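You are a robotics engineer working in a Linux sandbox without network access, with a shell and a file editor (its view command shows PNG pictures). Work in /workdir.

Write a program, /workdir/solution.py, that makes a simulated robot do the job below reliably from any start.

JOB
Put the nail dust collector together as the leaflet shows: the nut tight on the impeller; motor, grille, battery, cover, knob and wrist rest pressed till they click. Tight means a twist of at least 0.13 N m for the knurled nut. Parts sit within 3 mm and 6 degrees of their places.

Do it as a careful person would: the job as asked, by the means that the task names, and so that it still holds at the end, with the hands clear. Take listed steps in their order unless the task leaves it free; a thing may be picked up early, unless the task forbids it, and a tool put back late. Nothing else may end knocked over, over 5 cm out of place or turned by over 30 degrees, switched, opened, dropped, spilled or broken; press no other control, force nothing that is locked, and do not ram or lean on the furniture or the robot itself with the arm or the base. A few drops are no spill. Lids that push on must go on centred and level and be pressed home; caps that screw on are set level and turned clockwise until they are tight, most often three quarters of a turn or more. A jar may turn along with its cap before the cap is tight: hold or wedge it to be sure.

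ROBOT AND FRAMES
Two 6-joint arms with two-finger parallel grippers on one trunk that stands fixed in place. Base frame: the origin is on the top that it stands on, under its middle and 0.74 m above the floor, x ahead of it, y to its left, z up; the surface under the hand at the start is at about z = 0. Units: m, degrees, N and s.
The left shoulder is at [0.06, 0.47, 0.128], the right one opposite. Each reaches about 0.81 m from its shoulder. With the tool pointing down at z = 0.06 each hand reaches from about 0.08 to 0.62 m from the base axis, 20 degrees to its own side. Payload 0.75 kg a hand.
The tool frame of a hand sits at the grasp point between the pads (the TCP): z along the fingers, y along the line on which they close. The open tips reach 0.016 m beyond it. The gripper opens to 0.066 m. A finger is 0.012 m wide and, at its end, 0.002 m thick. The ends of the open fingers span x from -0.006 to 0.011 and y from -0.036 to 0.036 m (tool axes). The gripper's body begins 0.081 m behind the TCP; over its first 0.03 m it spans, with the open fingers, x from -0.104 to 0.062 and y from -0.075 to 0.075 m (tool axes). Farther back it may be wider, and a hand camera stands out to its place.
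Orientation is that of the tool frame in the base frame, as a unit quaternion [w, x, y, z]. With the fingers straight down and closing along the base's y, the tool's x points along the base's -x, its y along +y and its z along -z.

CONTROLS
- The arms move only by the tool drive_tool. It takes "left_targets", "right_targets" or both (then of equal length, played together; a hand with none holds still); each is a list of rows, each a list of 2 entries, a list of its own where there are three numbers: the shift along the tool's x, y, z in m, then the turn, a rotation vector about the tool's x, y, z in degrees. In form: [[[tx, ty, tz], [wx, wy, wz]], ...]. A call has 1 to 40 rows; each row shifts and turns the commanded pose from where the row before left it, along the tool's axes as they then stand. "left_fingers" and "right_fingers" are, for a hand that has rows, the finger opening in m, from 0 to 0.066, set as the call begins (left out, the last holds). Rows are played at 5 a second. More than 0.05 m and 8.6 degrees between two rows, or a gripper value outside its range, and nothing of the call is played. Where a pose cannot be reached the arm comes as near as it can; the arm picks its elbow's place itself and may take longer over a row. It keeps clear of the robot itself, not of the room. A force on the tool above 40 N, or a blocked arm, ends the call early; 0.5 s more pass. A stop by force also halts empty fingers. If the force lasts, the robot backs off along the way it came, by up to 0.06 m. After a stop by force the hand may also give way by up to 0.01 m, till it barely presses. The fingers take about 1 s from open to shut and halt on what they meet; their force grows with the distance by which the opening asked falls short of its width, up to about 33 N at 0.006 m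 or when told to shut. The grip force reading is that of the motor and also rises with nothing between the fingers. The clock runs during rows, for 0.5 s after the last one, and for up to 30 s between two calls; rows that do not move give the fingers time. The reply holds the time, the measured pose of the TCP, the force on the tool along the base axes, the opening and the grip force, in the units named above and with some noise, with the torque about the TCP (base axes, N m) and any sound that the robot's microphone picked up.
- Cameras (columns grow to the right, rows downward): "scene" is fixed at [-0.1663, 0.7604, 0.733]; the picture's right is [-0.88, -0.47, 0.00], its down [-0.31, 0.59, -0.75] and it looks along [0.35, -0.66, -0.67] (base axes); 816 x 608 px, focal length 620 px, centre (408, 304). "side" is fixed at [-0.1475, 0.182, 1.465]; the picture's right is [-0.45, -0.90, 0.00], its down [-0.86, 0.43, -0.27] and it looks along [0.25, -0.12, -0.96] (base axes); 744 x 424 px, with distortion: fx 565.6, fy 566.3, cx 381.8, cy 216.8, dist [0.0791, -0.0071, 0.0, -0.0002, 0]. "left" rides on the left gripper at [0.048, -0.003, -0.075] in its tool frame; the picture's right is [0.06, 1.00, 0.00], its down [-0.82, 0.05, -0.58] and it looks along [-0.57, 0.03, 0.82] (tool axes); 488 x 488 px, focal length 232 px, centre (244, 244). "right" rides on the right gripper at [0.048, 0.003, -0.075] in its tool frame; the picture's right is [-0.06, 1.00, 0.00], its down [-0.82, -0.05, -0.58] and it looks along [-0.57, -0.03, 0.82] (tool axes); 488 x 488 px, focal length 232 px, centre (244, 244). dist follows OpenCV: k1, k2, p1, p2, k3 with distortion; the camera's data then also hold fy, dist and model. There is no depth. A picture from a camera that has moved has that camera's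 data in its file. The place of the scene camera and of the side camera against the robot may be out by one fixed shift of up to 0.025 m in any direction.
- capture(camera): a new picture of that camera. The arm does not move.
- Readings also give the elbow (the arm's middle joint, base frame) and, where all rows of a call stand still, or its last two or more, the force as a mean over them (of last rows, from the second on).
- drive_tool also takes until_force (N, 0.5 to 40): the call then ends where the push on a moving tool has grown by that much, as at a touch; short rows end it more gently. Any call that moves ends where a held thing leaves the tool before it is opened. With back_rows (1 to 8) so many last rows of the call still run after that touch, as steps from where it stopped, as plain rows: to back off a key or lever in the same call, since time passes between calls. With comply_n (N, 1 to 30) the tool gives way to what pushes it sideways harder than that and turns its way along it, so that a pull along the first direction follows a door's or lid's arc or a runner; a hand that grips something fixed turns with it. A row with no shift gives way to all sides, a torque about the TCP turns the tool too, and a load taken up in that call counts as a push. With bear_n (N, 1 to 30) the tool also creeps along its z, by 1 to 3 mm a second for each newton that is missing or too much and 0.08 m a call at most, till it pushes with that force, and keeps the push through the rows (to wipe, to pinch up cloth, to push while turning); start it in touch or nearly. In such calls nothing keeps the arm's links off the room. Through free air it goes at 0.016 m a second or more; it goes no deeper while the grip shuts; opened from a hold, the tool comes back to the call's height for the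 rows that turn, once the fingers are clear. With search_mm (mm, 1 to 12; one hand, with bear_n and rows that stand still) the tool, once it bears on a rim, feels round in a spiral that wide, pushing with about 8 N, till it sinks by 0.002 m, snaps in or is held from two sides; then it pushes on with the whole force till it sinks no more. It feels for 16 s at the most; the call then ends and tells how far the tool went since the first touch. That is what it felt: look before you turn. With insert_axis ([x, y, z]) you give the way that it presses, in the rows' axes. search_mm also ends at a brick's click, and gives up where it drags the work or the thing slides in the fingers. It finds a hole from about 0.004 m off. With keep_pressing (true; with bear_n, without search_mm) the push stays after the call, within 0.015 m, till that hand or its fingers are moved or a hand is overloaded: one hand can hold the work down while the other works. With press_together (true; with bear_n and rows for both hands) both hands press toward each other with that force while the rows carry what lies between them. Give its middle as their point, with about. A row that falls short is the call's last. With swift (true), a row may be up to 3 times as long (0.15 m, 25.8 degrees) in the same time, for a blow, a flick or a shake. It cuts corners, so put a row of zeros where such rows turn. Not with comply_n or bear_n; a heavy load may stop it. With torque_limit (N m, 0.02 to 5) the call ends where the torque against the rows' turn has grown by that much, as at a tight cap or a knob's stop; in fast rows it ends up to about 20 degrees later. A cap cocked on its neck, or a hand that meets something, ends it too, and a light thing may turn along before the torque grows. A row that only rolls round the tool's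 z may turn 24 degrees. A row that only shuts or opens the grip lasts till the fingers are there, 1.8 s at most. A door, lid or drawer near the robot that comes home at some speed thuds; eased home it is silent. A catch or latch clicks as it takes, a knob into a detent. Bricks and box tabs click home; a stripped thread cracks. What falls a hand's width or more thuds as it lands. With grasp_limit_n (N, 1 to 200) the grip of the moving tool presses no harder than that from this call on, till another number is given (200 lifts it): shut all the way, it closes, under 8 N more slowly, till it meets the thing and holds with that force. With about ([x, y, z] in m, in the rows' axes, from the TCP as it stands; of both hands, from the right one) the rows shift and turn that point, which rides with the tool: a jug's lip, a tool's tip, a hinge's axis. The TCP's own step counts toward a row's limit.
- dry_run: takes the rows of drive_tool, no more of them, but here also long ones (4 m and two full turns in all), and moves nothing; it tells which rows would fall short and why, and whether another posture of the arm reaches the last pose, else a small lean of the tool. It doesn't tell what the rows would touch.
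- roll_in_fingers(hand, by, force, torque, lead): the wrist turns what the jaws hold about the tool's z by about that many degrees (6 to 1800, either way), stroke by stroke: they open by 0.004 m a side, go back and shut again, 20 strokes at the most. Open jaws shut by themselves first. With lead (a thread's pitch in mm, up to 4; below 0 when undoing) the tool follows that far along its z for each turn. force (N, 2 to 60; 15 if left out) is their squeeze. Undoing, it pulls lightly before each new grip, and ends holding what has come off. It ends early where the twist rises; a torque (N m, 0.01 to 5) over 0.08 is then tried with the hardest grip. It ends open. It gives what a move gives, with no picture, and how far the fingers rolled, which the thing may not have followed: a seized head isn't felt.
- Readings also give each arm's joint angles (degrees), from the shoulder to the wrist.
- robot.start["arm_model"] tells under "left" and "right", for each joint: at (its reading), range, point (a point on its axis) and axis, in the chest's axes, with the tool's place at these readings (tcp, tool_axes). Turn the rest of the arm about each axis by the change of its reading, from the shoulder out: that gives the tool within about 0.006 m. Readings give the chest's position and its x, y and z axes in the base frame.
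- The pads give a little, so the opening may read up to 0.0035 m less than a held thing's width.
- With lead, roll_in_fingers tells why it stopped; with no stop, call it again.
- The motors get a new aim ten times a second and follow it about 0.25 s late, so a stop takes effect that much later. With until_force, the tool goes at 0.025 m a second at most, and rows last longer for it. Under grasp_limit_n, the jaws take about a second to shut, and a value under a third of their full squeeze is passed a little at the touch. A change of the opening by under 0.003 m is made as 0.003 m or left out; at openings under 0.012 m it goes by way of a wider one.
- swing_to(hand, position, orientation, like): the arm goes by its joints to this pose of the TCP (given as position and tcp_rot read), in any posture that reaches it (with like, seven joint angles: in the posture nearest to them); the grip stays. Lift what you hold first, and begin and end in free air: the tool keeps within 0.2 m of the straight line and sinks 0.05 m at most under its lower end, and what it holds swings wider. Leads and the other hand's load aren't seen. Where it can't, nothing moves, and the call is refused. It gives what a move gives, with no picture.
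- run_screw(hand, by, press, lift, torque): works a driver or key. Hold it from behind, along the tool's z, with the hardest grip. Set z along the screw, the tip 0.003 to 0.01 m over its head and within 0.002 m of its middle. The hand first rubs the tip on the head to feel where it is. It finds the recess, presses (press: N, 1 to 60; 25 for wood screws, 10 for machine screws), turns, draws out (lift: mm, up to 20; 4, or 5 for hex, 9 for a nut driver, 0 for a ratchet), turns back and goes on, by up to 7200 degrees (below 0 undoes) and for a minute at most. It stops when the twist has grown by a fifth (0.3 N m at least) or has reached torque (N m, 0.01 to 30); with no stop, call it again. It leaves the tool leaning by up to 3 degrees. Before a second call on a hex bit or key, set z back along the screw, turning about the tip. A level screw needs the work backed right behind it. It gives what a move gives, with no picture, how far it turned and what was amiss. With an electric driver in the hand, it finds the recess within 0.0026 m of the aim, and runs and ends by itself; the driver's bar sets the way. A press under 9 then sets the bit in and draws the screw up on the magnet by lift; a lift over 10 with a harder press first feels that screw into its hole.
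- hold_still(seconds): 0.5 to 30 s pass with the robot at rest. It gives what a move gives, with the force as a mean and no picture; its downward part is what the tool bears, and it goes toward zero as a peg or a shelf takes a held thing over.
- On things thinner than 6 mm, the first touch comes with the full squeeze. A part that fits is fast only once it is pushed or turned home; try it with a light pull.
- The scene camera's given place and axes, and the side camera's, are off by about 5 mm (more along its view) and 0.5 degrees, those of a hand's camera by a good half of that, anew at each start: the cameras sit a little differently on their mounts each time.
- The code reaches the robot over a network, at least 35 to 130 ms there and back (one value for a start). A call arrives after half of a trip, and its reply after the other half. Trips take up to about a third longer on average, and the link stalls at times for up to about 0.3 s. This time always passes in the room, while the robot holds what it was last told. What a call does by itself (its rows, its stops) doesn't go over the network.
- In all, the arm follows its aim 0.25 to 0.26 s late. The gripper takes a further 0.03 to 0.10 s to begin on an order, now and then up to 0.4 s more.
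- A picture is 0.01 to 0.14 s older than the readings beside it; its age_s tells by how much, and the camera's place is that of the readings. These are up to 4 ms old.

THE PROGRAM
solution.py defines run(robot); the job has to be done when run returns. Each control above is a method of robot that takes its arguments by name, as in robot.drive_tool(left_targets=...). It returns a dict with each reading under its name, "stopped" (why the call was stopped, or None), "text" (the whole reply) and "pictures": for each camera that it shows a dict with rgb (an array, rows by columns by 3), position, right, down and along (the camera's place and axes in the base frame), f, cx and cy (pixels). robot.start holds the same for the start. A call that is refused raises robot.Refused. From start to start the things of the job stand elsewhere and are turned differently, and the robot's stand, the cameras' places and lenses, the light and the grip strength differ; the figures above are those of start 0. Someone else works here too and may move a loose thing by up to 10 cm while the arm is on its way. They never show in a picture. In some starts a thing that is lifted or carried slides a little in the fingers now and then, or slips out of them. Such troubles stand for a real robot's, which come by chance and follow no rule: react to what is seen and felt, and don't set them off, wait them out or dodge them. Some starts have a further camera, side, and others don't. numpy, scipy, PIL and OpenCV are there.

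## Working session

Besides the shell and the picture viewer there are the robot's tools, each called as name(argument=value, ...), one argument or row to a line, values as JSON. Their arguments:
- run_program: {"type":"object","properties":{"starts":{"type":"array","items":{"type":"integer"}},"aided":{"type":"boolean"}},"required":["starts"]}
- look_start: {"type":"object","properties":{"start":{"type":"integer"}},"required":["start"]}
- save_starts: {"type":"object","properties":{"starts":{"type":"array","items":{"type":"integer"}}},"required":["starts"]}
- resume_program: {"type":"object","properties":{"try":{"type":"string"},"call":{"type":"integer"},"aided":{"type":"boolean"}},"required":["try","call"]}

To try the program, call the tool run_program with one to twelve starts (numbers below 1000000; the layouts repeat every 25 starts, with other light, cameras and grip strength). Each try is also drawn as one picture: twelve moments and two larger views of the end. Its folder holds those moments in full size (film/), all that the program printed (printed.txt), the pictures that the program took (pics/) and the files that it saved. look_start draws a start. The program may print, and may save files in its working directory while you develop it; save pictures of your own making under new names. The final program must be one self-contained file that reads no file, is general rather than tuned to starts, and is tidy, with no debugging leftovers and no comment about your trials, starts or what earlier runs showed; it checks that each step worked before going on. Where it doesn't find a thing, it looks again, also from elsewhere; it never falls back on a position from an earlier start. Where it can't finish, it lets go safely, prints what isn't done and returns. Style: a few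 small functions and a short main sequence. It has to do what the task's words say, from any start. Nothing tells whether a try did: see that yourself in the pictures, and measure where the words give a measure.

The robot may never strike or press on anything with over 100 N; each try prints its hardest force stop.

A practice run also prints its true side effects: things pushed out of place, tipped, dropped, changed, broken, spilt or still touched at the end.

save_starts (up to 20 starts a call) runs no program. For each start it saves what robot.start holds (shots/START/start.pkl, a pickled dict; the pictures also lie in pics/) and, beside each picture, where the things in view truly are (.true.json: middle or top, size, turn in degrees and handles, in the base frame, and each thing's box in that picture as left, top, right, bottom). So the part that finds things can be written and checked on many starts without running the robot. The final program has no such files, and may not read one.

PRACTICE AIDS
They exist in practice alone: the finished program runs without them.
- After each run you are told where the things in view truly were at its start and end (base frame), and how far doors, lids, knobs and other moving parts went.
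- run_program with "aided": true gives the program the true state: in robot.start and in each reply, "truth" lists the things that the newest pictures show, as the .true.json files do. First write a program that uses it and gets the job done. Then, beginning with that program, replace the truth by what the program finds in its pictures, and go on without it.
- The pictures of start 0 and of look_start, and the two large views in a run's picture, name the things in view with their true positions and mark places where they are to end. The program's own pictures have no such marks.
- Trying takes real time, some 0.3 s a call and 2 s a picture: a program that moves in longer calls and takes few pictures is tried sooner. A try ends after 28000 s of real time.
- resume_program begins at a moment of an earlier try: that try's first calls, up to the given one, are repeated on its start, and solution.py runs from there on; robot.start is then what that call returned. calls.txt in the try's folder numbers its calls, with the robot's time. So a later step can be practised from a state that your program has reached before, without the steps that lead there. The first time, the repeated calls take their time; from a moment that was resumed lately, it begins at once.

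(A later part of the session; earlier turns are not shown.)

```bash
cd /workdir; cat src/e_find.py src/f_bench.py
```

```text
# ---------------------------------------------------------------- finding

CELL = 2.0
TABLE = ((260, 0), (440, 680))
FAINT, SURE = 0.04, 0.1  # a find between these may be something else
Found = namedtuple("Found", "place match sure")


def trust(view, others=()):
    """How much each pixel tells about the table: most when it is near and straight below, nothing where others hide it."""
    camera, free, (rows, columns) = np.float32(view.camera), view.free.copy(), view.free.shape
    for shape, place in others:
        for hull in np.int32(view.project(apply(inv(camera) @ place, shape.hulls))):
            cv2.fillConvexPoly(free, cv2.convexHull(hull), 0)
    u = np.float32((np.arange(columns) - view.centre[0]) / view.focal)
    v = np.float32((np.arange(rows) - view.centre[1]) / view.focal)[:, None]
    steep = np.maximum(-(u * camera[2, 0] + v * camera[2, 1] + camera[2, 2]) / np.sqrt(1 + u * u + v * v) - 0.4, 0)
    return free * (steep * 300 / camera[2, 3]) ** 2


def from_above(view, image, z, area):
    """The image laid onto a level plane; rows run along x and columns along y."""
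    (x, y), (a, b) = area
    to_camera = inv(view.camera) @ at(x - a, y - b, z)
    lens = np.c_[np.eye(3)[:, :2] * view.focal, (*view.centre, 1)]
    warp = lens @ (to_camera[:3, [1, 0, 3]] * (CELL, CELL, 1))
    return cv2.warpPerspective(image, warp, (int(2 * b / CELL), int(2 * a / CELL)),
                               flags=cv2.WARP_INVERSE_MAP | cv2.INTER_LINEAR)


def table_hue(views):
    """The table's colour in these pictures of one camera: the commonest there."""
    hues = np.vstack([view.tint[trust(view) > 0.05][::7, :2] for view in views])
    hue = np.percentile(hues, 35, axis=0)
    for _ in range(10):
        hue = hues[norm(hues - hue, axis=1) < 0.06].mean(0)
    return hue


def likeness(view, colour):
    """From 0 to 1, how well each pixel fits the colour."""
    tint = view.tint
    some = tint[::4, ::4][view.free[::4, ::4] > 0]
    table = norm(some[:, :2] - view.arm.hue, axis=1) < 0.06
    zero = (*view.arm.hue, np.median(some[table if table.sum() > 20 else ..., 2]))
    result = 1
    for channel, origin, (low, high), blur in zip(cv2.split(tint), zero, colour, (0.08, 0.08, 0.8)):
        channel = channel - np.float32(origin)
        result = result * np.clip(0.5 + np.minimum(channel - low, high - channel) / blur, 0, 1)
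    return result


def room_among(others, points):
    return np.min([shape.distance(apply(inv(place), points)) for shape, place in others], 0)


def stencils(thing, lie, yaw):
    """The thing's plan and a ring round it, each with a sum of 1."""
    half = int(thing.shape.radius / CELL) + 12
    steps = np.arange(-half, half + 1) * CELL
    points = np.dstack(np.meshgrid(steps, steps, np.mean(lie.levels), indexing="ij"))
    points = apply(inv(at(yaw=yaw) @ lie.poses[0]), points)
    outer = np.min([distance(solid, points) for solid in thing.shape.solids], 0)
    plan = np.all([outer < 0] + [distance(blank, points) > 0 for blank in thing.shape.blanks], 0)
    ring = (outer > 1.5) & (outer < 10)
    return np.float32(plan / plan.sum()), np.float32(ring / ring.sum())


def candidates(views, thing, lie, area, others, height=0):
    """Places in the area where the thing's colour fills its plan, the best first, with their scores."""
    seen = weight = 0
    for view in views:
        image = np.dstack([likeness(view, thing.colour), trust(view, () if height else others)])
        low, high = (from_above(view, image, height + z, area) for z in lie.levels)
        like, trusted = cv2.split(np.minimum(low, high))
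        seen, weight = seen + like * trusted, weight + trusted
    maps = np.dstack([seen, weight]) / (weight[..., None] + 0.01)
    yaws = np.arange(0, max(lie.period, 1), 10)
    score = []
    for yaw in yaws:
        plan, ring = (cv2.filter2D(maps, -1, stencil, borderType=cv2.BORDER_CONSTANT)
                      for stencil in stencils(thing, lie, yaw))
        score.append(plan[..., 0] / (plan[..., 1] * 0.7 + 0.3) - (ring[..., 0] + 0.02) / (ring[..., 1] + 0.02))
    score = np.array(score)
    points = np.dstack([*np.indices(weight.shape), 0 * weight]) * CELL + np.r_[np.subtract(*area), height + 7]
    if others:
        score[:, room_among(others, points) < 6] = 0
    if height:
        score[:, room_among(others, points - 10 * Z) > max(0, thing.shape.radius - 25)] = 0
    while score.max() > 0.12:
        k, *cell = np.unravel_index(score.argmax(), score.shape)
        spot = points[*cell]
        yield at(*spot[:2], height, yaws[k]), score[k, *cell]
        alike = np.abs((yaws - yaws[k] + lie.period / 2) % max(lie.period, 1) - lie.period / 2) < 35
        score[alike[:, None, None] & (norm(points - spot, axis=2) < 10 + thing.shape.radius / 2)] = 0


def best_views(views, shape, place, others):
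    """The two views that show most of the shape from near and from above."""
    def worth(view):
        ray = view.camera[:3, 3] - place[:3, 3]
        return len(view.visible(shape, place, others)) * (ray[2] / norm(ray)) ** 2 / norm(ray)
    return sorted(sorted(views, key=lambda view: norm(view.camera[:2, 3] - place[:2, 3]))[:10], key=worth)[:-3:-1]


def fit_lie(view, thing, lie, frame, slack, others):
    """Fits the thing in each pose of this lie; gives the usual one unless another is clearly better."""
    fits = [fit(view, thing.shape, frame, slack, body, others) for body in lie.poses]
    return max(fits, key=lambda found: found[1] + 0.07 * (found is fits[0]))


def locate(views, thing, area, others, height=0):
    """Finds the thing, lying at about this height, by its colour and then by its edges."""
    best = Found(None, 0.0, 0.0)
    slack = spread(4, 5) if height else spread((4, 4, 2), (0.5, 0.5, 5))
    for lie in thing.lies:
        for frame, score in itertools.islice(candidates(views, thing, lie, area, others, height), 2 if height else 6):
            if score * 0.8 <= best.sure:
                break
            for view in best_views(views, thing.shape, frame @ lie.poses[0], others):
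                place, match = fit_lie(view, thing, lie, frame, slack, others)
                best = max(best, Found(place, match, score * match ** 2), key=lambda found: found.sure)
                if not 0.25 < match < 0.7:
                    break
    return best


def colour_at(view, image, points):
    return sample(image, view.project(apply(inv(view.camera), points[None])))[0]


def locate_in_well(view, thing, floor, others):
    """Finds the motor by its edges alone, since it mirrors the housing; unlike its empty seat, they are dark."""
    slack = spread((18, 18, 1), (1, 1, 6))
    fits = [fit(view, thing.shape, floor @ at(yaw=yaw), slack, body, others)
            for lie in thing.lies for body in lie.poses[:2] for yaw in range(0, lie.period, 20)]
    place, match = max(fits, key=lambda found: found[1])
    dark = colour_at(view, likeness(view, DARK), apply(place, thing.shape.edges[:, :3])).mean()
    return Found(place, match, dark * match ** 2)


def shows_holes(view, thing):
    """Whether the holes in the thing's foot face upward."""
    rows = [np.array([(x + step, 0, thing.shape.hulls[..., 2].max()) for step in (0, -13, 13)]) for x in thing.holes]
    greens = [colour_at(view, view.soft[..., 1] * view.free, apply(thing.place, row)) for row in rows]
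    return any(0 < hole < 0.6 * min(beside) for hole, *beside in greens)


# ---------------------------------------------------------------- the bench

FIXTURES = fixture_shape(), np.eye(4)
CARRY = 105
PARK = (0, 260, 290, 10)
SURVEY = [PARK, (45, 260, 290, 10), (90, 260, 290, 10), (95, 330, 280, -18), (62, 350, 280, -16), (25, 350, 280, -12)]
GAZES = [(260, 0, 25), (220, 60, 0), (180, 0, 0), (220, -60, 10), (200, -10, 35)]
BY_SIZE = "leaflet filter impeller grille rest battery nut cover knob motor".split()


def hand_points(opening):
    """Balls that fill the hand, in the tool's frame: rows of a centre and a radius."""
    finger = [(0, 1, 14.5, 1), (7.5, 1, 14.5, 1), (-3, 4, -5, 5), (7, 4, -5, 5), (-10, 11, -28, 10), (7, 11, -28, 10),
              (-17, 16, -52, 12), (13, 16, -52, 12), (-3, 14, -68, 14)]
    palm = [(10, 59, -89, 19), (-10, 59, -89, 19), (-3, 30, -89, 19), (-92, 12, -115, 20)]
    half = [(x, y + opening / 2, z, r) for x, y, z, r in finger] + palm
    stem = [(48, 0, -90, 14), (-60, 0, -130, 18), (-8, 0, -115, 34), (0, 0, -155, 38), (0, 0, -200, 38)]
    return np.vstack([half, np.multiply(half, (1, -1, 1, 1)), stem])


def level(place):
    return at(*place[:2, 3], 0, heading(place[:, 0]))


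class Bench:
    """The arms and what is known about the things on the table."""

    def __init__(self, robot):
        self.arms = [Arm(robot, side) for side in ("left", "right")]
        self.things = {thing.name: thing for thing in kit()}
        self.housing = self.things["housing"]
        self.fitted, self.shunned, self.cleared, self.searches = {}, [], set(), 0
        self.lost = self.tight = False

    def obstacles(self, *left_out):
        """Shapes and poses of the fixtures and of all known things but these."""
        for name, seat in self.fitted.items():
            self.things[name].place = self.housing.place @ seat
        return [FIXTURES] + [(thing.shape, thing.place) for thing in self.things.values()
                             if thing.place is not None and thing.name not in left_out]

    def click_due(self, thing):
        """Whether the thing has yet to snap in, or something has popped out again."""
        heard = "".join(arm.heard for arm in self.arms)
        return thing.clicks + heard.count("pop") > heard.count("snap")

    def unseat(self, thing, place):
        del self.fitted[thing.name]
        thing.place = place
        raise Failure("it does not sit in its place")

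    def room(self, points, *left_out):
        return room_among(self.obstacles(*left_out), points)

    def clearance(self, tools, balls, *left_out):
        """For each pose of the tool and each of these balls on it, how far it keeps from the obstacles and the table."""
        points = np.array([apply(tool, balls[:, :3]) for tool in tools])
        return np.minimum(self.room(points, *left_out), points[..., 2] + 2) - balls[:, 3]

    # ---- moving

    def station(self, arm, bearing, radius, height, tilt):
        inward = -np.sign(arm.pivots[0, 1])
        return arm.posture(at(*arm.pivots[0, :2], 0, inward * bearing) @ at(radius, 0, height) @ turn(Y, tilt) @ DOWN)

    def park(self, arm):
        q = self.station(arm, *PARK)
        if np.abs(q - arm.q).max() > 3 * DEG:
            self.travel(arm, q)

    def make_way(self, arm):
        self.park(self.arms[1 - self.arms.index(arm)])

    def travel(self, arm, q, opening=None):
        """Goes to a posture by the first route that keeps clear, or else by the clearest."""
        def raised(q):
            higher = arm.posture(at(z=50) @ arm.forward(q + arm.offset))
            return q if higher is None else higher

        def drawn_in(q):
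            return np.r_[q[0], self.station(arm, 0, 330, 230, 0)[1:5], q[5]]

        def margin(path):
            gaps = self.clearance([arm.forward(q + arm.offset) for q in path], balls, arm.load and arm.load.name).min(1)
            return min(0, gaps.min() - min(22, gaps[0] - 2, gaps[-1] - 2))

        balls = hand_points(max(arm.opening, opening or 0))
        if arm.load:
            corners = apply(arm.grip, arm.load.shape.edges[::4, :3])
            balls = np.r_[balls, np.c_[corners, np.ones(len(corners))]]
        start, end = (arm.q, raised(arm.q)), (raised(q), q)
        routes = [(arm.q, q), (*start, *end), (arm.q, drawn_in(arm.q), drawn_in(q), q),
                  (*start, drawn_in(arm.q), drawn_in(q), *end)]
        paths = [[step for leg in zip(route, route[1:]) for step in arm.ramp(*leg)] for route in routes]
        arm.follow(max(paths, key=margin), opening=opening)

    # ---- looking

    def scan(self, arm, shift):
        """Pictures of the arm's half of the table; with a shift, from other places."""
        views = []
        self.make_way(arm)
        for bearing, radius, height, tilt in SURVEY:
            self.travel(arm, self.station(arm, bearing - 9 * shift, radius - 15 * shift, height, tilt), OPEN)
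            views.append(arm.look())
        return views

    def behold(self, arm, gazes, spot=None):
        """Pictures of the housing, or of a spot, from these distances and sides; the hand leans as far as it needs to."""
        self.make_way(arm)
        for far, spin, least in gazes:
            point, inward = np.r_[self.housing.place[:2, 3] if spot is None else spot[:2], 69], -np.sign(arm.pivots[0, 1])
            for lean in range(least, 60, 5):
                tool = at(*point, arm.bearing(point)) @ turn(Y, -lean) @ turn(Z, spin * inward) @ DOWN
                tool = tool @ at(0.186 * far - 48, 0, 75 - 0.983 * far)
                q = arm.posture(tool)
                if q is not None and tool[2, 3] > 130 and self.clearance([tool], hand_points(OPEN)).min() > 30:
                    self.travel(arm, q, OPEN)
                    yield arm.look()
                    break

    def calibrate(self, sightings):
        """Finds the joints' offsets that make all sightings of the housing agree; tells whether they do."""
        start = level(sightings[0][0].camera @ sightings[0][1])

        def errors(x):
            self.housing.place = start @ at(x[0], x[1], 0, x[2])
            for arm, offset in zip(self.arms, x[3:].reshape(2, 6)):
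                arm.offset = offset * DEG
            misses = [untwist(inv(self.housing.place) @ view.camera @ seen) for view, seen in sightings]
            return np.r_[(misses / spread(0.6, 0.2)).ravel(), x[3:] / np.tile([1.2, 0.6, 0.6, 3, 3, 3], 2)]

        misses = errors(least_squares(errors, np.zeros(15), loss="soft_l1").x)[:-12].reshape(-1, 6)
        note("misses", misses=misses)  #dev
        return np.percentile(norm(misses[:, :3], axis=1), 75) < 5

    def sight(self, view):
        """The housing's pose in the frame of a camera whose own pose is still rough, or None."""
        arm, area = view.arm, (self.housing.place[:2, 3], (180, 180))
        known = arm.offset
        for roll, pitch in sorted(itertools.product((0, 3.5, -3.5), repeat=2), key=norm):
            arm.offset = known + np.radians([0, 0, 0, roll, pitch, 0])
            for frame, _ in itertools.islice(candidates([view], self.housing, self.housing.lies[0], area, ()), 4):
                place, match = fit(view, self.housing.shape, frame @ at(z=50), spread(4, (1.5, 1.5, 3)), at(z=-50))
                if match > 0.5:
                    place, match = fit(view, self.housing.shape, place @ at(z=50), spread(2, 1.5), at(z=-50))
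                if match > 0.7:
                    return inv(view.camera) @ place
        arm.offset = known
        return None

    def learn_arms(self):
        """Sights the housing with both hands; gives the pictures if they tell the arms' errors."""
        sightings, agreed = [], False
        for arm in self.arms:
            for view in self.behold(arm, GAZES):
                if (seen := self.sight(view)) is not None:
                    sightings.append((view, seen))
                    agreed = self.calibrate(sightings)
        enough = all(sum(view.arm is arm for view, _ in sightings) > 1 for arm in self.arms)
        return [view for view, _ in sightings if agreed and enough]

    def get_bearings(self):
        """Looks over the table, learns the arms' errors on the housing and finds the parts."""
        for shift in range(3):
            views = []
            for arm in self.arms:
                scan = self.scan(arm, shift)
                arm.mount, arm.hue = np.median([fit_mount(view)[0] for view in scan], 0), table_hue(scan)
                views += scan
            self.housing.place = next(candidates(views, self.housing, self.housing.lies[0], TABLE, [FIXTURES]), [None])[0]
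            if self.housing.place is not None and (near := self.learn_arms()):
                return self.take_stock(views + near)
        raise GiveUp("the housing is nowhere to be seen")

    def take_stock(self, views):
        """Finds all loose things anew; one that does not show is taken to lie where it was last seen."""
        loose = [self.things[name] for name in BY_SIZE if name not in self.fitted]
        known = [thing.place for thing in loose]
        for thing in loose:
            thing.place = None
        for thing, place in zip(loose, known):
            area = ((500, 0), (250, 400)) if thing.name == "leaflet" else TABLE
            found = locate(views, thing, area, self.obstacles())
            thing.place, thing.sure = found.place if found.sure > (FAINT if place is None else SURE) else place, found.sure
```

```bash
cd /workdir; cat src/g_plan.py src/h_work.py
```

```text
# ---------------------------------------------------------------- planning

Plan = namedtuple("Plan", "cost arm thing grip width goal aim", defaults=(None, None, None, None, None, "aside"))
NO_PLAN = Plan(np.inf)
PLAY, HOVER = 10, 90
TILTS = (0, -12, 12, -24, 24, -36)
END, SWING = 78, 163  # how far from its middle, and from its far end, the wrist rest is held to be turned over


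def upright(place):
    return place[2, 2] > 0.9


def turns(period):
    return [at(yaw=yaw) for yaw in np.arange(0, 360, period or 15)]


def cheapest(plans):
    return min(plans, key=lambda plan: plan.cost, default=NO_PLAN)


def grip_on(thing, tips):
    """The pose of a thing in the tool, from the pose of the fingertips on it; the nut is held on the wrist's axis."""
    return inv(tips @ DOWN @ at(-1.0 if thing.name == "nut" else -2.5, 0, -TIPS))


class Planner:
    """Chooses the arm, the grip and the way for one thing."""

    def __init__(self, bench, thing):
        self.bench, self.thing, self.strains = bench, thing, {}

    def strain(self, arm, place, grip, width):
        """How awkward it is to hold the thing at this place and over it; infinite if it can't be done."""
        tool = place @ inv(grip)
        key = (arm.side, *np.round(tool[:3].ravel() + 0.0003, 2))
        if key not in self.strains:
            self.strains[key] = np.inf
            tools = [at(z=z) @ tool for z in np.linspace(0, CARRY - place[2, 3], 5)]
            q = arm.posture(tool)
            if q is not None and all(arm.posture(above) is not None for above in (tools[-1], tool @ at(z=-HOVER))):
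                balls = hand_points(width + PLAY)
                gaps = self.bench.clearance(tools + [tool @ at(z=-HOVER)], balls, self.thing.name)
                if gaps.min() > 0.5:
                    squeeze = max(0, 3 - gaps[:, balls[:, 3] > 6].min() / 5) ** 2
                    stretch = max(0, norm(apply(tool, -200 * Z) - arm.pivots[1]) - 530) / 60
                    failed = sum(norm(gap(tool, other) / spread(20, 20)) < 1 for other in self.bench.shunned)
                    self.strains[key] = squeeze + stretch + 2 * failed + (q[5] / 2) ** 2 + q[3] ** 2
        return self.strains[key]

    def best(self, start, goals, grips, width, extra):
        picks = [(extra + self.strain(arm, start, grip, width), arm, grip) for arm in self.bench.arms for grip in grips]
        return cheapest(Plan(cost + self.strain(arm, goal, grip, width), arm, self.thing, grip, width, goal)
                        for cost, arm, grip in picks if cost < np.inf for goal in goals)

    def carry(self, start, goals, tilts, shifts=(0,), leans=(0,)):
        """The best plan with the hand tilted, shifted along the thing and leant across it by one of these amounts."""
        thing, plan = self.thing, NO_PLAN
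        for lean, tilt, shift in itertools.product(leans, tilts, shifts):
            if (extra := abs(lean) / 3 + abs(tilt) / 12 + abs(shift) / 15) < plan.cost:
                height = max(thing.grip, 2 + (thing.width + PLAY) / 2 * abs(lean) * DEG) + 5 * abs(tilt) * DEG
                grips = [grip_on(thing, at(shift, 0, height) @ spin @ turn(X, lean) @ turn(Y, tilt))
                         for spin in turns(0 if thing.round else 180)]
                plan = cheapest([plan, self.best(start, goals, grips, thing.width, extra)])
        return plan

    def seat(self, start):
        thing = self.thing
        goals = [level(self.bench.housing.place) @ thing.seat @ spin for spin in turns(thing.lies[-1].period)]
        return self.carry(start, goals, (0,) if thing.name == "nut" else TILTS)._replace(aim="seat")

    def move(self, start, spot):
        dodges = () if self.thing.round else ((0, 22, -22), (0, 12, -12))
        return self.carry(start, [spot @ spin for spin in turns(30)], TILTS, *dodges)

    def flip(self, start, spot):
        """The best plan to take the thing by one end to the spot, with room to turn it over there."""
        plans = [(self.carry(start, [spot @ spin @ at(end) for spin in turns(30)], (0,), (end,)), end) for end in (END, -END)]
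        return cheapest(plan._replace(aim="over") for plan, end in plans if plan.arm
                        and self.strain(plan.arm, plan.goal @ at(-2 * SWING * end / END), plan.grip, plan.width) < np.inf)

    def tip(self, start, spot, holds):
        """The best plan to take a thing that lies on its side to the spot, in one of these holds."""
        plans = []
        for tips, width, lean in holds:
            foot = -apply(lean, self.thing.shape.hulls)[..., 2].min()
            goals = [spot @ spin @ at(z=foot) @ lean for spin in turns(30)]
            plans.append(self.best(start, goals, [grip_on(self.thing, tips)], width, norm(untwist(lean)) / DEG / 15))
        return cheapest(plans)

    def right(self, start, spot):
        return self.tip(start, spot, self.thing.footing()[0].rightings)

    def shift(self, start, spot):
        return self.tip(start, spot, self.thing.footing()[0].shifts)

    def free_spots(self):
        """Clear places on the table, those on the thing's way to the housing first."""
        spots = np.array([(x, y, 8) for x in range(-60, 440, 25) for y in range(-450, 451, 25)], float)
        room = self.bench.room(spots, self.thing.name)
        way = norm(spots - self.thing.place[:3, 3], axis=1) + 0.7 * norm(spots - self.bench.housing.place[:3, 3], axis=1)
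        order = np.argsort(way - 3 * np.minimum(room, 80))
        return [at(*spots[k, :2]) for k in order if room[k] > self.thing.shape.radius + 25]

    def via(self, first, then):
        """The best plan of the first kind to a free spot from which there is one of the second kind."""
        plans, barren = [], []
        for spot in self.free_spots():
            if len(plans) < 5 and all(norm(spot - other) > 40 for other in barren):
                plan = first(self.thing.place, spot)
                if plan.arm and (onward := then(plan.goal).cost) < np.inf:
                    plans.append(plan._replace(cost=plan.cost + onward + 0.1 * len(plans)))
                else:
                    barren.append(spot)
        return cheapest(plans)

    def aside(self):
        """A plan that takes the thing to a better place on the table."""
        start = self.thing.place
        ways = ([self.flip] * self.thing.inverted + [self.move]) if upright(start) else [self.right]
        for way in ways:
            if (plan := self.via(way, lambda goal: self.seat(level(goal)))).arm:
                return plan
        return self.via(self.shift, lambda goal: self.right(goal, level(goal)))


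def next_leg(bench, thing):
    """The next plan on the thing's way to its seat; while it is hemmed in, one that takes a neighbour away."""
    planner = Planner(bench, thing)
    plan = planner.seat(thing.place) if upright(thing.place) and not (thing.aloft() or thing.inverted) else NO_PLAN
    if plan.arm or (plan := planner.aside()).arm:
        return plan
    gaps = {name: part.shape.distance(apply(inv(part.place), thing.place[:3, 3])) for name, part in bench.things.items()
            if part.width and part.place is not None and part is not thing and name not in {*bench.fitted, *bench.cleared}}
    for name in sorted(gaps, key=gaps.get):
        if gaps[name] < 90 and (plan := Planner(bench, bench.things[name]).aside()).arm:
            return plan
    thing.place = None
    raise Failure("no hand can get at it")


# ---------------------------------------------------------------- handling

SEEN, CLEAR = 0.27, 0.5  # the matches from which a fitted shape is taken for the thing, and for its exact place


def measure(bench, thing, view, shift, degrees):
    """Corrects the place of a loose thing from a picture; gives the match, or 0 if it is not there."""
    (lie, frame), tilt = thing.footing(), degrees
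    if not thing.aloft():
        frame, tilt = at(z=np.clip(frame[2, 3], -1, 1)) @ level(frame), 0.3
    slack = spread((shift, shift, shift / 2), (tilt, tilt, degrees))
    place, match = fit_lie(view, thing, lie, frame, slack, bench.obstacles(thing.name))
    note("measure", name=thing.name, place=place, prior=thing.place, match=match)  #dev
    if match < SEEN:
        return 0
    thing.place = place
    return match


def watch_load(arm, view):
    """Checks that the hand still holds its load and learns how that lies in it."""
    thing, frame = arm.load, view.tool @ at(2.5, 0, 12)
    if arm.opening < 0.75 * arm.width - 1:
        arm.lose()
    body = inv(frame) @ view.tool @ arm.grip
    place, match = fit(view, thing.shape, frame, spread((1.5, 0.4, 1.5), (0.6, 1.5, 1.5)), body)
    if match < 0.6:
        wider = fit(view, thing.shape, frame, spread((3, 0.5, 3), (1, 4, 3)), body)
        place, match = wider if wider[1] > match + 0.1 else (place, match)
    note("load", name=arm.load.name, grip=inv(view.tool) @ place, prior=arm.grip, match=match, opening=arm.opening)  #dev
    if match < SEEN:
        raise Failure("it lies askew in the fingers")
    arm.grip = inv(view.tool) @ place


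def watch_housing(bench, view, seat):
    """Measures the housing's pose as it seems from this hand, unless the load hides it."""
    housing, arm, centre = bench.housing, view.arm, at(*seat[:2, 3], 60)
    others = bench.obstacles("housing", "leaflet", arm.load and arm.load.name)[1:]
    others += [(arm.load.shape, view.tool @ arm.grip)] if arm.load else []
    shown = len(view.visible(housing.shape, housing.place, others))
    for least, slack in ((35, spread(2.5, (0.7, 0.7, 1.5))), (70, spread((6, 6, 3), (0.7, 0.7, 3)))):
        if shown < least:
            note("hidden", shown=shown)  #dev
            return
        place, match = fit(view, housing.shape, level(housing.place) @ centre, slack, inv(centre), others, 0.1)
        note("housing", place=place, prior=housing.place, match=match, shown=shown)  #dev
        if match > 0.5:
            housing.place, bench.lost = place, False
            return
    bench.lost = True
    raise Failure("the housing is not where it was")


def look_on_housing(bench, thing, gazes):
    """Looks on the housing and in it for a thing that the table hardly shows, and checks the housing's place."""
    views = [view for arm in bench.arms for view in bench.behold(arm, gazes)]
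    sought = replace(thing, colour=DARK if thing.colour is METAL else thing.colour)
    area, others = (bench.housing.place[:2, 3], (160, 160)), bench.obstacles(thing.name)
    if thing.sure < SURE:
        finds = [locate(views, sought, area, others, height) for height in (12, 26, 40, 46, 54, 61, 69, 76, 83)]
        if thing.name == "motor":
            finds += [locate_in_well(view, thing, bench.housing.place @ at(*WELL, 12), others) for view in views]
        for sought.place, _, sure in finds:
            if sure > max(thing.sure, FAINT) and np.median([measure(bench, sought, view, 3, 3) for view in views]) > SEEN:
                thing.place, thing.sure = sought.place, sure
    for view in views:
        with suppress(Failure):
            watch_housing(bench, view, at())


def search(bench, thing):
    """Looks over the table, at the thing's trace and into the housing, from other places each time, till both are found."""
    while thing.place is None or bench.lost:
        if bench.searches == 6:
            raise GiveUp("the housing is lost" if bench.lost else "it is nowhere within reach")
        bench.searches += 1
        shift = bench.searches % 3
        say("\nSEARCH")  #dev
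        views = [view for arm in bench.arms for view in bench.scan(arm, shift)]
        if thing.trace is not None:
            views += [view for arm in bench.arms for view in bench.behold(arm, [GAZES[shift + 1]], thing.trace)]
        if bench.lost and (found := locate(views, bench.housing, TABLE, [FIXTURES])).match > 0.4:
            bench.housing.place = level(found.place)
        bench.take_stock(views)
        if thing.sure < SURE or bench.lost:
            look_on_housing(bench, thing, GAZES[shift:shift + 2])


def inspect(bench, thing, view):
    """Finds from a near picture where and how the thing lies by now."""
    thing.trace = thing.place[:3, 3]
    match = measure(bench, thing, view, 4, 4)
    if match < 0.6:
        found = locate([view], thing, (thing.place[:2, 3], (140, 140)), bench.obstacles(thing.name))
        note("near", found=tuple(found))  #dev
        if found.sure > SURE and found.match > match + 0.15:
            thing.place = found.place
        elif not match:
            thing.place = None
    thing.inverted = thing.place is not None and upright(thing.place) and shows_holes(view, thing)


def approach(bench, wanted):
    """Brings a hand over the wanted thing, or over one that is in its way; gives the plan for that."""
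    for _ in range(5):
        search(bench, wanted)
        plan = next_leg(bench, wanted)
        thing, planned = plan.thing, replace(plan.thing)
        bench.make_way(plan.arm)
        bench.travel(plan.arm, plan.arm.posture(thing.place @ inv(plan.grip) @ at(z=-HOVER)), OPEN)
        inspect(bench, thing, plan.arm.look())
        stays = thing.place is not None and norm(gap(planned.place, thing.place) / spread(9, 9)) < 1
        if stays and thing.inverted == planned.inverted:
            return plan
    raise Failure("it does not stay where it is seen")


def pick(bench, plan):
    """Takes the thing, with a look before each step, and lifts it."""
    arm, thing = plan.arm, plan.thing
    top = apply(thing.place, thing.shape.edges[:, :3])[:, 2].max()
    tool = thing.place @ inv(plan.grip)
    bench.shunned.append(tool)
    back = at(z=(top + 10 - apply(tool, TIPS * Z)[2]) / tool[2, 2])
    arm.straight(tool @ back, opening=plan.width + PLAY)
    if not measure(bench, thing, arm.look(), 2, 2):
        raise Failure("it has been moved")
    tool = thing.place @ inv(plan.grip)
    tool = at(z=max(0, 1.8 - apply(tool, TIPS * Z)[2])) @ tool
    arm.settle(tool @ back, 1.0)
    arm.straight(tool, 8)
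    arm.sink_to(apply(tool, TIPS * Z)[2])
    if not measure(bench, thing, arm.look(), 1.5, 1.5):
        raise Failure("it has been moved")
    grip = inv(arm.tool) @ thing.place
    note("pick", name=thing.name, err=gap(arm.tool, tool), tool=arm.tool)  #dev
    arm.fingers(0)
    arm.load, arm.width, arm.grip = thing, plan.width, at(0, -apply(grip @ inv(plan.grip), TIPS * Z)[1], 0) @ grip
    watch_load(arm, arm.look())
    bench.shunned.pop()
    rise(arm)
    watch_load(arm, arm.look())


def rise(arm):
    """Lifts the hand straight up till it, or its load, is at the height for carrying, or as far as it reaches."""
    height = (arm.tool @ (arm.grip if arm.load else at(z=TIPS + 25)))[2, 3]
    for lift in np.arange(CARRY - height, 5, -10):
        if arm.posture(at(z=lift) @ arm.tool) is not None:
            return arm.straight(at(z=lift) @ arm.tool, 15)


def carry(bench, plan, opening=None):
    bench.make_way(plan.arm)
    bench.travel(plan.arm, plan.arm.posture(at(z=CARRY - plan.goal[2, 3]) @ plan.goal @ inv(plan.grip)), opening)


def let_go(arm):
    arm.load = None
    arm.fingers(arm.opening + PLAY + 2)


def turn_over(arm, thing):
    """Holds the load so loosely that it swivels, and swings it over its far end."""
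    tool = arm.tool
    far = (thing.place - tool)[:3, 3] * (1, 1, 0) * SWING / END
    arm.fingers(0, 2)
    angles = np.linspace(0, np.pi, 37)
    arm.trace([at(*far * (1 - np.cos(angle)) + SWING * np.sin(angle) * Z) @ tool for angle in angles], learn=0)
    thing.place, thing.inverted = at(*far * (2 - 2 * END / SWING)) @ thing.place, False


def set_down(plan):
    arm, thing = plan.arm, plan.thing
    foot = apply(plan.goal, thing.shape.hulls)[..., 2].min()
    arm.straight(at(z=20 - foot) @ plan.goal @ inv(arm.grip), 20)
    arm.straight(at(z=-1 - foot) @ plan.goal @ inv(arm.grip), 8, learn=0)
    thing.place = level(plan.goal) if plan.goal[2, 2] > 0.5 else plan.goal
    if plan.aim == "over":
        turn_over(arm, thing)
    let_go(arm)
    arm.straight(arm.tool @ at(z=-HOVER), 20)
```

```bash
cd /workdir; cat src/i_fit.py; cat dev/mk.sh dev/x_drop.py dev/ctx.py; ls dev
```

```text
# ---------------------------------------------------------------- fitting

ORDER = "motor impeller nut filter grille battery cover knob rest".split()
LOOSE = "impeller", "filter"
STROKE, SNUG, TIGHT = 45, 0.1, 0.2


def way_from(bench, arm, seat):
    return gap(bench.housing.place @ seat, arm.tool @ arm.grip)[:3]


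def watch(bench, arm, seat):
    """Looks at the load and the housing; gives the load's way from this pose in the housing."""
    view = arm.look()
    watch_load(arm, view)
    watch_housing(bench, view, seat)
    return way_from(bench, arm, seat)


def tap(bench, arm, mouth, spot):
    """Lowers the load onto its guide, so far off the mouth; gives where it stops."""
    for _ in range(2):
        watch(bench, arm, mouth)
        if not arm.settle(at(*spot) @ bench.housing.place @ mouth, 0.5, arm.grip, 5):
            break
    arm.dip(way_from(bench, arm, mouth)[2] - spot[2] + 7)
    return watch(bench, arm, mouth)


def gauge(bench, arm, mouth):
    """Sets the load down beside the middle of its guide, and gives how far the camera misjudges its place."""
    ray = (arm.tool @ arm.mount - arm.tool @ arm.grip)[:3, 3]
    error = tap(bench, arm, mouth, 4 * arm.tool[:3, 1])[2] * ray / ray[2]
    say("gauge", error.round(1))  #dev
    arm.dip(-7)
    return error


def is_down(bench, arm, seat):
    return arm.load.sits(arm.tool @ arm.grip, bench.housing.place @ seat)


def slides_in(bench, arm, seat):
    """Lowers a load that seems to have entered its guide, and shoves it off the rim if it hangs there."""
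    if arm.load.name == "nut":
        return True
    arm.straight(at(z=-2 - way_from(bench, arm, seat)[2]) @ arm.tool, 6, learn=0)
    say("in", way_from(bench, arm, seat).round(1))  #dev
    if not is_down(bench, arm, seat):
        aside = way_from(bench, arm, seat) * (1, 1, 0)
        arm.push(-aside * min(3, 5 / norm(aside)))
        arm.dip(min(7, watch(bench, arm, seat)[2] + 2))
        say("SHOVE", way_from(bench, arm, seat).round(1), is_down(bench, arm, seat))  #dev
    return is_down(bench, arm, seat)


def enter(bench, arm, seat):
    """Tries the load on its guide at one spot after another, and then feels round for it; tells whether it went in."""
    thing, spots = arm.load, np.random.default_rng(0).normal(0, (0.8, 0.8, 0), (400, 3))
    mouth, within = seat @ at(z=thing.entry), max(-2, 5.5 - thing.entry)
    watch(bench, arm, mouth)
    arm.settle(bench.housing.place @ mouth, 1.5, arm.grip, 11)
    error = gauge(bench, arm, mouth) if thing.name == "nut" else np.zeros(3)
    for _ in range(4 if thing.clicks else 7):
        spot = spots[np.exp(-2 * norm(spots[:, None] - spots, axis=2) ** 2).sum(1).argmax()]
        way = tap(bench, arm, mouth, spot + error) - error
        note("tap", name=arm.load.name, way=way, spot=spot, force=arm.force)  #dev
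        say("tap", way.round(1))  #dev
        if way[2] < within and slides_in(bench, arm, seat):
            return True
        spots = spots[norm((spots - way)[:, :2], axis=1) > 0.6]
        arm.dip(min(-7, way_from(bench, arm, mouth)[2] - 6))
    arm.settle(at(*error) @ bench.housing.place @ mouth, 0.5, arm.grip, 5)
    arm.feel_round(6)
    press(bench, arm, thing)
    say("search")  #dev
    clicked = thing.clicks and not bench.click_due(thing)
    return clicked or watch(bench, arm, mouth)[2] - error[2] < -2 and slides_in(bench, arm, seat)


def press(bench, arm, thing):
    """Pushes harder and harder till the snap is heard."""
    for force in (18, 27, 35):
        if bench.click_due(thing):
            arm.push((np.clip(arm.force[2], 0, 8) - force) * Z)
            say("p", force)  #dev


def goes_home(bench, arm, seat):
    """Presses the load; if it does not click, it has to be down in its guide at least."""
    press(bench, arm, arm.load)
    if not (arm.load.clicks and bench.click_due(arm.load)):
        return True
    watch(bench, arm, seat)
    say("UNCLICKED", way_from(bench, arm, seat).round(1), is_down(bench, arm, seat))  #dev
    return is_down(bench, arm, seat)


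def tighten(arm, idle):
    """Turns on in small steps; tells whether the twist, beyond the joint's idle reading, has come up to TIGHT."""
    arm.fingers(0)
    twists = [0] * 4
    while len(twists) < 28 and np.mean(twists[-4:]) < TIGHT:
        arm.play([arm.rolled(arm.aim, 1.5 * len(twists) - 4 - STROKE)], rest=0)
        twists.append(arm.torque - idle)
    say("tighten", np.round(twists[4:], 2), round(idle, 2), round(arm.opening, 1))  #dev
    return np.mean(twists[-4:]) >= TIGHT or np.mean(twists[-8:]) > 0.8 * TIGHT


def screw(bench, arm, nut):
    """Runs the nut down and tightens it where the strokes stall.

    The strokes are short and the fingers close across the arm, where it gives easily: so they do not prise the motor out.
    """
    height, home, idle = (bench.housing.place @ nut.seat)[2, 3] + nut.grip + TIPS, arm.aim, []
    down = np.linalg.solve(arm.levers(at()), np.r_[-Z, 0, 0, 0])
    for stroke in range(48):
        squeeze = 7 if 0 < stroke < 20 else 18
        push = np.outer(np.sin(np.linspace(0, np.pi, 13)), arm.lead(-squeeze / 4 * Z))
        aims = np.linspace(arm.aim, arm.rolled(home, STROKE), 13) + push
        free = arm.play(aims[1:], rest=0, opening=0, squeeze=squeeze, torque_limit=SNUG)
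        idle += [arm.torque] if free else []
        say("%.0f" % (arm.tool[2, 3] - height), *["STALL"] * (not free), *["POP"] * bench.click_due(nut))  #dev
        if bench.click_due(nut):
            arm.fingers(0)
            press(bench, arm, nut)
        arm.play([arm.aim, arm.aim, arm.rolled(home, -STROKE)], rest=0, opening=nut.width + PLAY)
        home = home + down * np.clip(0.4 * (arm.tool[2, 3] - height), -2, 2)
        arm.fingers(0, 4)
        if arm.opening < nut.width - 3:
            raise Failure("the fingers find no hold on it")
        if (stroke > 28 and stroke % 2 or not free) and tighten(arm, np.median(idle or SNUG)):
            bench.tight = True
            return
    raise GiveUp("it does not come tight")


def insert(bench, plan):
    arm, thing, seat = plan.arm, plan.thing, inv(level(bench.housing.place)) @ plan.goal
    checkpoint(bench, "over " + thing.name, goal=plan.goal, side=arm.side)  #dev
    try:
        if not (enter(bench, arm, seat) and goes_home(bench, arm, seat)):
            bench.lost = True
            raise Failure("it does not go in")
        arm.load = None
    finally:
        if arm.load is None:  # if it has slipped out here, its seat is the first place to look
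            bench.fitted[thing.name], thing.place = seat, plan.goal
    if thing.name == "nut":
        screw(bench, arm, thing)
        press(bench, arm, thing)
    let_go(arm)
    rise(arm)


def revisit(bench, thing):
    """Looks from over its seat whether the thing lies there; gives the hand that looked and its hold on the thing."""
    search(bench, thing)
    seat = bench.fitted[thing.name]
    plan = Planner(bench, thing).seat(level(bench.housing.place) @ seat)
    if plan.arm is None:
        raise GiveUp("no hand can get at it")
    carry(bench, plan._replace(goal=level(bench.housing.place) @ seat), OPEN)
    view = plan.arm.look()
    watch_housing(bench, view, seat)
    goal = bench.housing.place @ seat
    place, match = fit(view, thing.shape, goal, spread((1.5, 1.5, 2.5), 1.5), others=bench.obstacles(thing.name))
    way = gap(goal, place)
    note("after", name=thing.name, seat=seat, way=way, match=match, place=place)  #dev
    say("seen", way[:3].round(1), round(norm(way[3:]) / DEG), round(match, 2))  #dev
    if match < CLEAR or not thing.sits(place, goal) or thing.name in LOOSE and way[2] > 1.2:
        bench.unseat(thing, place if match > CLEAR else None)
    return plan.arm, goal @ inv(plan.grip)


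def secure(bench, thing):
    """Sees to it that a thing which has been put in its seat lies flat there, is tight or has clicked."""
    if thing.name in LOOSE:
        revisit(bench, thing)
    if thing.name == "nut" and not bench.tight:
        arm, hold = revisit(bench, thing)
        arm.fingers(thing.width + PLAY)
        arm.settle(hold, 0.6, over=20)
        arm.dip(20)
        screw(bench, arm, thing)
        let_go(arm)
        rise(arm)
    for force in (8, 25, 25):
        if bench.click_due(thing):
            arm, hold = revisit(bench, thing)
            arm.fingers(12)
            arm.settle(hold, 1.0, over=38)
            arm.feel_round(force)
            press(bench, arm, thing)
            say("poke", gap(hold, arm.tool)[:3].round(1))  #dev
            rise(arm)
    if bench.click_due(thing) and thing.clicks:
        bench.unseat(thing, None)
    if bench.click_due(thing):
        raise GiveUp("a part under it has come loose")
    say(*[arm.heard for arm in bench.arms])  #dev
    for arm in bench.arms:
        arm.heard = ""


def back_off(bench, way_out):
    """Brings the hands out into the open and a load back onto the table."""
    for arm in bench.arms:
        if arm.load is None and arm.squeeze > 5:
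            let_go(arm)
        rise(arm)
        if arm.load:
            carry(bench, way_out)
            set_down(way_out)


def install(bench, thing):
    """Takes the thing to its seat leg by leg, and begins anew when a step fails."""
    way_out, trouble, bench.searches = None, False, 0
    for _ in range(14):
        try:
            if trouble:
                back_off(bench, way_out)
                trouble = False
            if thing.name in bench.fitted:
                return secure(bench, thing)
            checkpoint(bench, thing.name)  #dev
            plan = approach(bench, thing)
            say("\n" + plan.thing.name, plan.arm.side[0], round(plan.cost, 1), plan.aim, plan.width, round(plan.arm.reply["time"]))  #dev
            way_out = plan._replace(goal=thing.place if plan.aim == "seat" else plan.goal, aim="aside")
            pick(bench, plan)
            carry(bench, plan)
            if plan.aim == "seat":
                insert(bench, plan)
            else:
                watch_load(plan.arm, plan.arm.look())
                set_down(plan)
                bench.cleared.add(plan.thing.name)
        except Failure as failure:
            print(f"Trouble with the {thing.name}: {failure}.")
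            trouble = True
    raise GiveUp("all tries failed")


def run(robot):
    bench, left = Bench(robot), list(ORDER)
    try:
        bench.get_bearings()
        note("cal", o=[a.offset for a in bench.arms], m=[a.mount for a in bench.arms], H=bench.housing.place)  #dev
        while left:
            install(bench, bench.things[left[0]])
            left.pop(0)
    except (Failure, GiveUp, robot.Refused) as failure:
        print(f"Not done: {', '.join(left)} ({failure}).")
    for arm in bench.arms:
        with suppress(Failure, robot.Refused):
            arm.fingers(arm.opening + PLAY)
            rise(arm)
            bench.park(arm)
#!/bin/bash
# usage: mk.sh file... : builds solution.py from src + extra + hook
cd /workdir; cat "$@" dev/hook.py > solution.py; python -c "import ast;ast.parse(open('solution.py').read())"; wc -l solution.py


# dev: lets parts fall on their way, to practise the recovery
DROP = dict(rng=None, names=[], armed=False, late=0)
_carry, _drive = carry, Arm.drive
def carry(bench, plan, opening=None):
    bench.make_way(plan.arm)
    load = plan.arm.load
    go = bool(load and (plan.aim=="seat") and load.name in DROP['names'])
    if go: DROP['names'].remove(load.name)
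    DROP['armed'] = go and DROP['rng'].random() < 0.75
    late = go and not DROP['armed']
    try: _carry(bench, plan, opening)
    finally: DROP['armed'] = False
    DROP['late'] = int(DROP['rng'].integers(1, 4)) if late else 0
def drive(self, rows, opening=None, squeeze=200, pushing=False, **options):
    if DROP['late'] and self.load and len(rows) > 5:
        DROP['late'] -= 1
        DROP['armed'] = not DROP['late']
    if DROP['armed'] and self.load and len(rows) > 5:
        DROP['armed'] = False
        k = int(DROP['rng'].integers(max(1, len(rows) // 3 - 2), len(rows) - 3))
        _drive(self, rows[:k])
        _drive(self, rows[k:k + 3], self.opening + 12)
        say('\nDROP', self.load.name, COUNT[0], apply(self.tool, TIPS * Z).round())
        self.aim = self.q.copy()
        self.lose()
    return _drive(self, rows, opening, squeeze, pushing, **options)
Arm.drive = drive
def run(robot):
    bench = Bench(robot)
    DROP['rng'] = rng = np.random.default_rng(int(robot.start['pictures']['left']['rgb'].sum()))
    DROP['names'] = ['motor', 'grille', 'grille', 'rest', 'rest']
    bench.get_bearings()
    note("cal", o=[a.offset for a in bench.arms], m=[a.mount for a in bench.arms], H=bench.housing.place)
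    for name in 'motor', 'grille', 'rest':
        try:
            install(bench, bench.things[name])
        except (Failure, GiveUp, robot.Refused) as failure:
            print(f"Not done: {name} ({failure}).")
            bench.lost = False
            for arm in bench.arms:
                arm.heard = ""
                with suppress(Failure, robot.Refused):
                    let_go(arm); rise(arm); bench.park(arm)
    for arm in bench.arms:
        bench.park(arm)
exec(open('/workdir/dev/off.py').read())
def context(run,lo,hi):
    L,arms,V=replay(run);r=Stub();r.start=L[0][2];b=Bench(r);b.arms=list(arms.values())
    M=[m for m in pickle.load(open(f'/workdir/runs/{run}/marks.pkl','rb'))[1] if m['call']<=hi][-1]
    for a,d in zip(b.arms,M['arms']):a.hue=d['hue']
    for k,p in M['places'].items():b.things[k].place=p
    b.fitted=M['fitted'];k=0;T={}
    for n,kw,rep in L[1:]:
        if n=='note':continue
        k+=1
        if k>hi:break
        t=rep.get('truth');t=t['things'] if isinstance(t,dict) else t
        for x in t or ():T[x['name'].split()[-1].replace('pack','battery')]=(np.array(x['centre'])*1e3,x['yaw'])
    return b,[v for v in V if lo<=v.call<=hi],T
SE=pickle.load(open('/workdir/dev/searches.pkl','rb'));_c={}
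def scene(s):
    if s['run'] not in _c:_c.clear();_c[s['run']]=replay(s['run'])
    L,arms,V=_c[s['run']];r=Stub();r.start=L[0][2];b=Bench(r);b.arms=list(arms.values());M=s['mark']
    for a,d in zip(b.arms,M['arms']):a.hue=d['hue']
    for k,p in M['places'].items():b.things[k].place=p
    b.fitted={k:v for k,v in M['fitted'].items() if k!=s['name']};b.things[s['name']].place=None
    return b,[v for v in V if v.call in s['scan']],[v for v in V if v.call in s['near']]
MID=dict(motor=19.7,impeller=6,nut=4.5,filter=13,grille=8.5,battery=21,cover=8,knob=7.5,rest=13)
def miss(name,place,truth):
    return np.inf if place is None else norm(apply(place,MID[name]*Z)-truth[name][0])
Ts.pkl
Ts2.pkl
Ts3.pkl
W005.pkl
an1.py
ba.py
base0.py
base1.py
cal007.pkl
calls.py
ctx.py
f1.py
f2.py
fake.py
geo.py
h1.py
h2.py
h3.py
h4.py
hook.py
k1.py
k2.py
k3.py
k4.py
k5.py
kin.pkl
lay.py
leaf.py
lg.py
m.png
m0.png
m14.png
m2.png
mk.sh
mont.py
motor.pkl
names.py
off.py
p1.py
p2.py
pa.txt
parts.pkl
pb.txt
plan_a.txt
plot.py
rs.sh
searches.pkl
sh.py
st.py
t1.py
t10.py
t11.py
t12.py
t13.py
t14.py
t15.py
t16.py
t17.py
t18.py
t19.py
t2.py
t20.py
t21.py
t22.py
t23.py
t24.py
t25.py
t26.py
t27.py
t28.py
t29.py
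t3.py
t30.py
t31.py
t32.py
t33.py
t34.py
t35.py
t36.py
t4.py
t40.py
t41.py
t42.py
t43.py
t44.py
t45.py
t46.py
t47.py
t48.py
t49.py
t5.py
t50.py
t51.py
t52.py
t53.py
t54.py
t55.py
t6.py
t60.py
t61.py
t62.py
t63.py
t64.py
t65.py
t66.py
t67.py
t68.py
t69.py
t7.py
t70.py
t71.py
t72.py
t73.py
t8.py
t80.py
t81.py
t82.py
t83.py
t84.py
t85.py
t86.py
t87.py
t88.py
t89.py
t9.py
t90.py
t91.py
t92.py
t93.py
t94.py
t95.py
t96.py
t97.py
t98.py
v1.py
x1.py
x2.py
x3.py
x4.py
x5.py
x6.py
x7.py
x8.py
x_drop.py
x_guard.py
```

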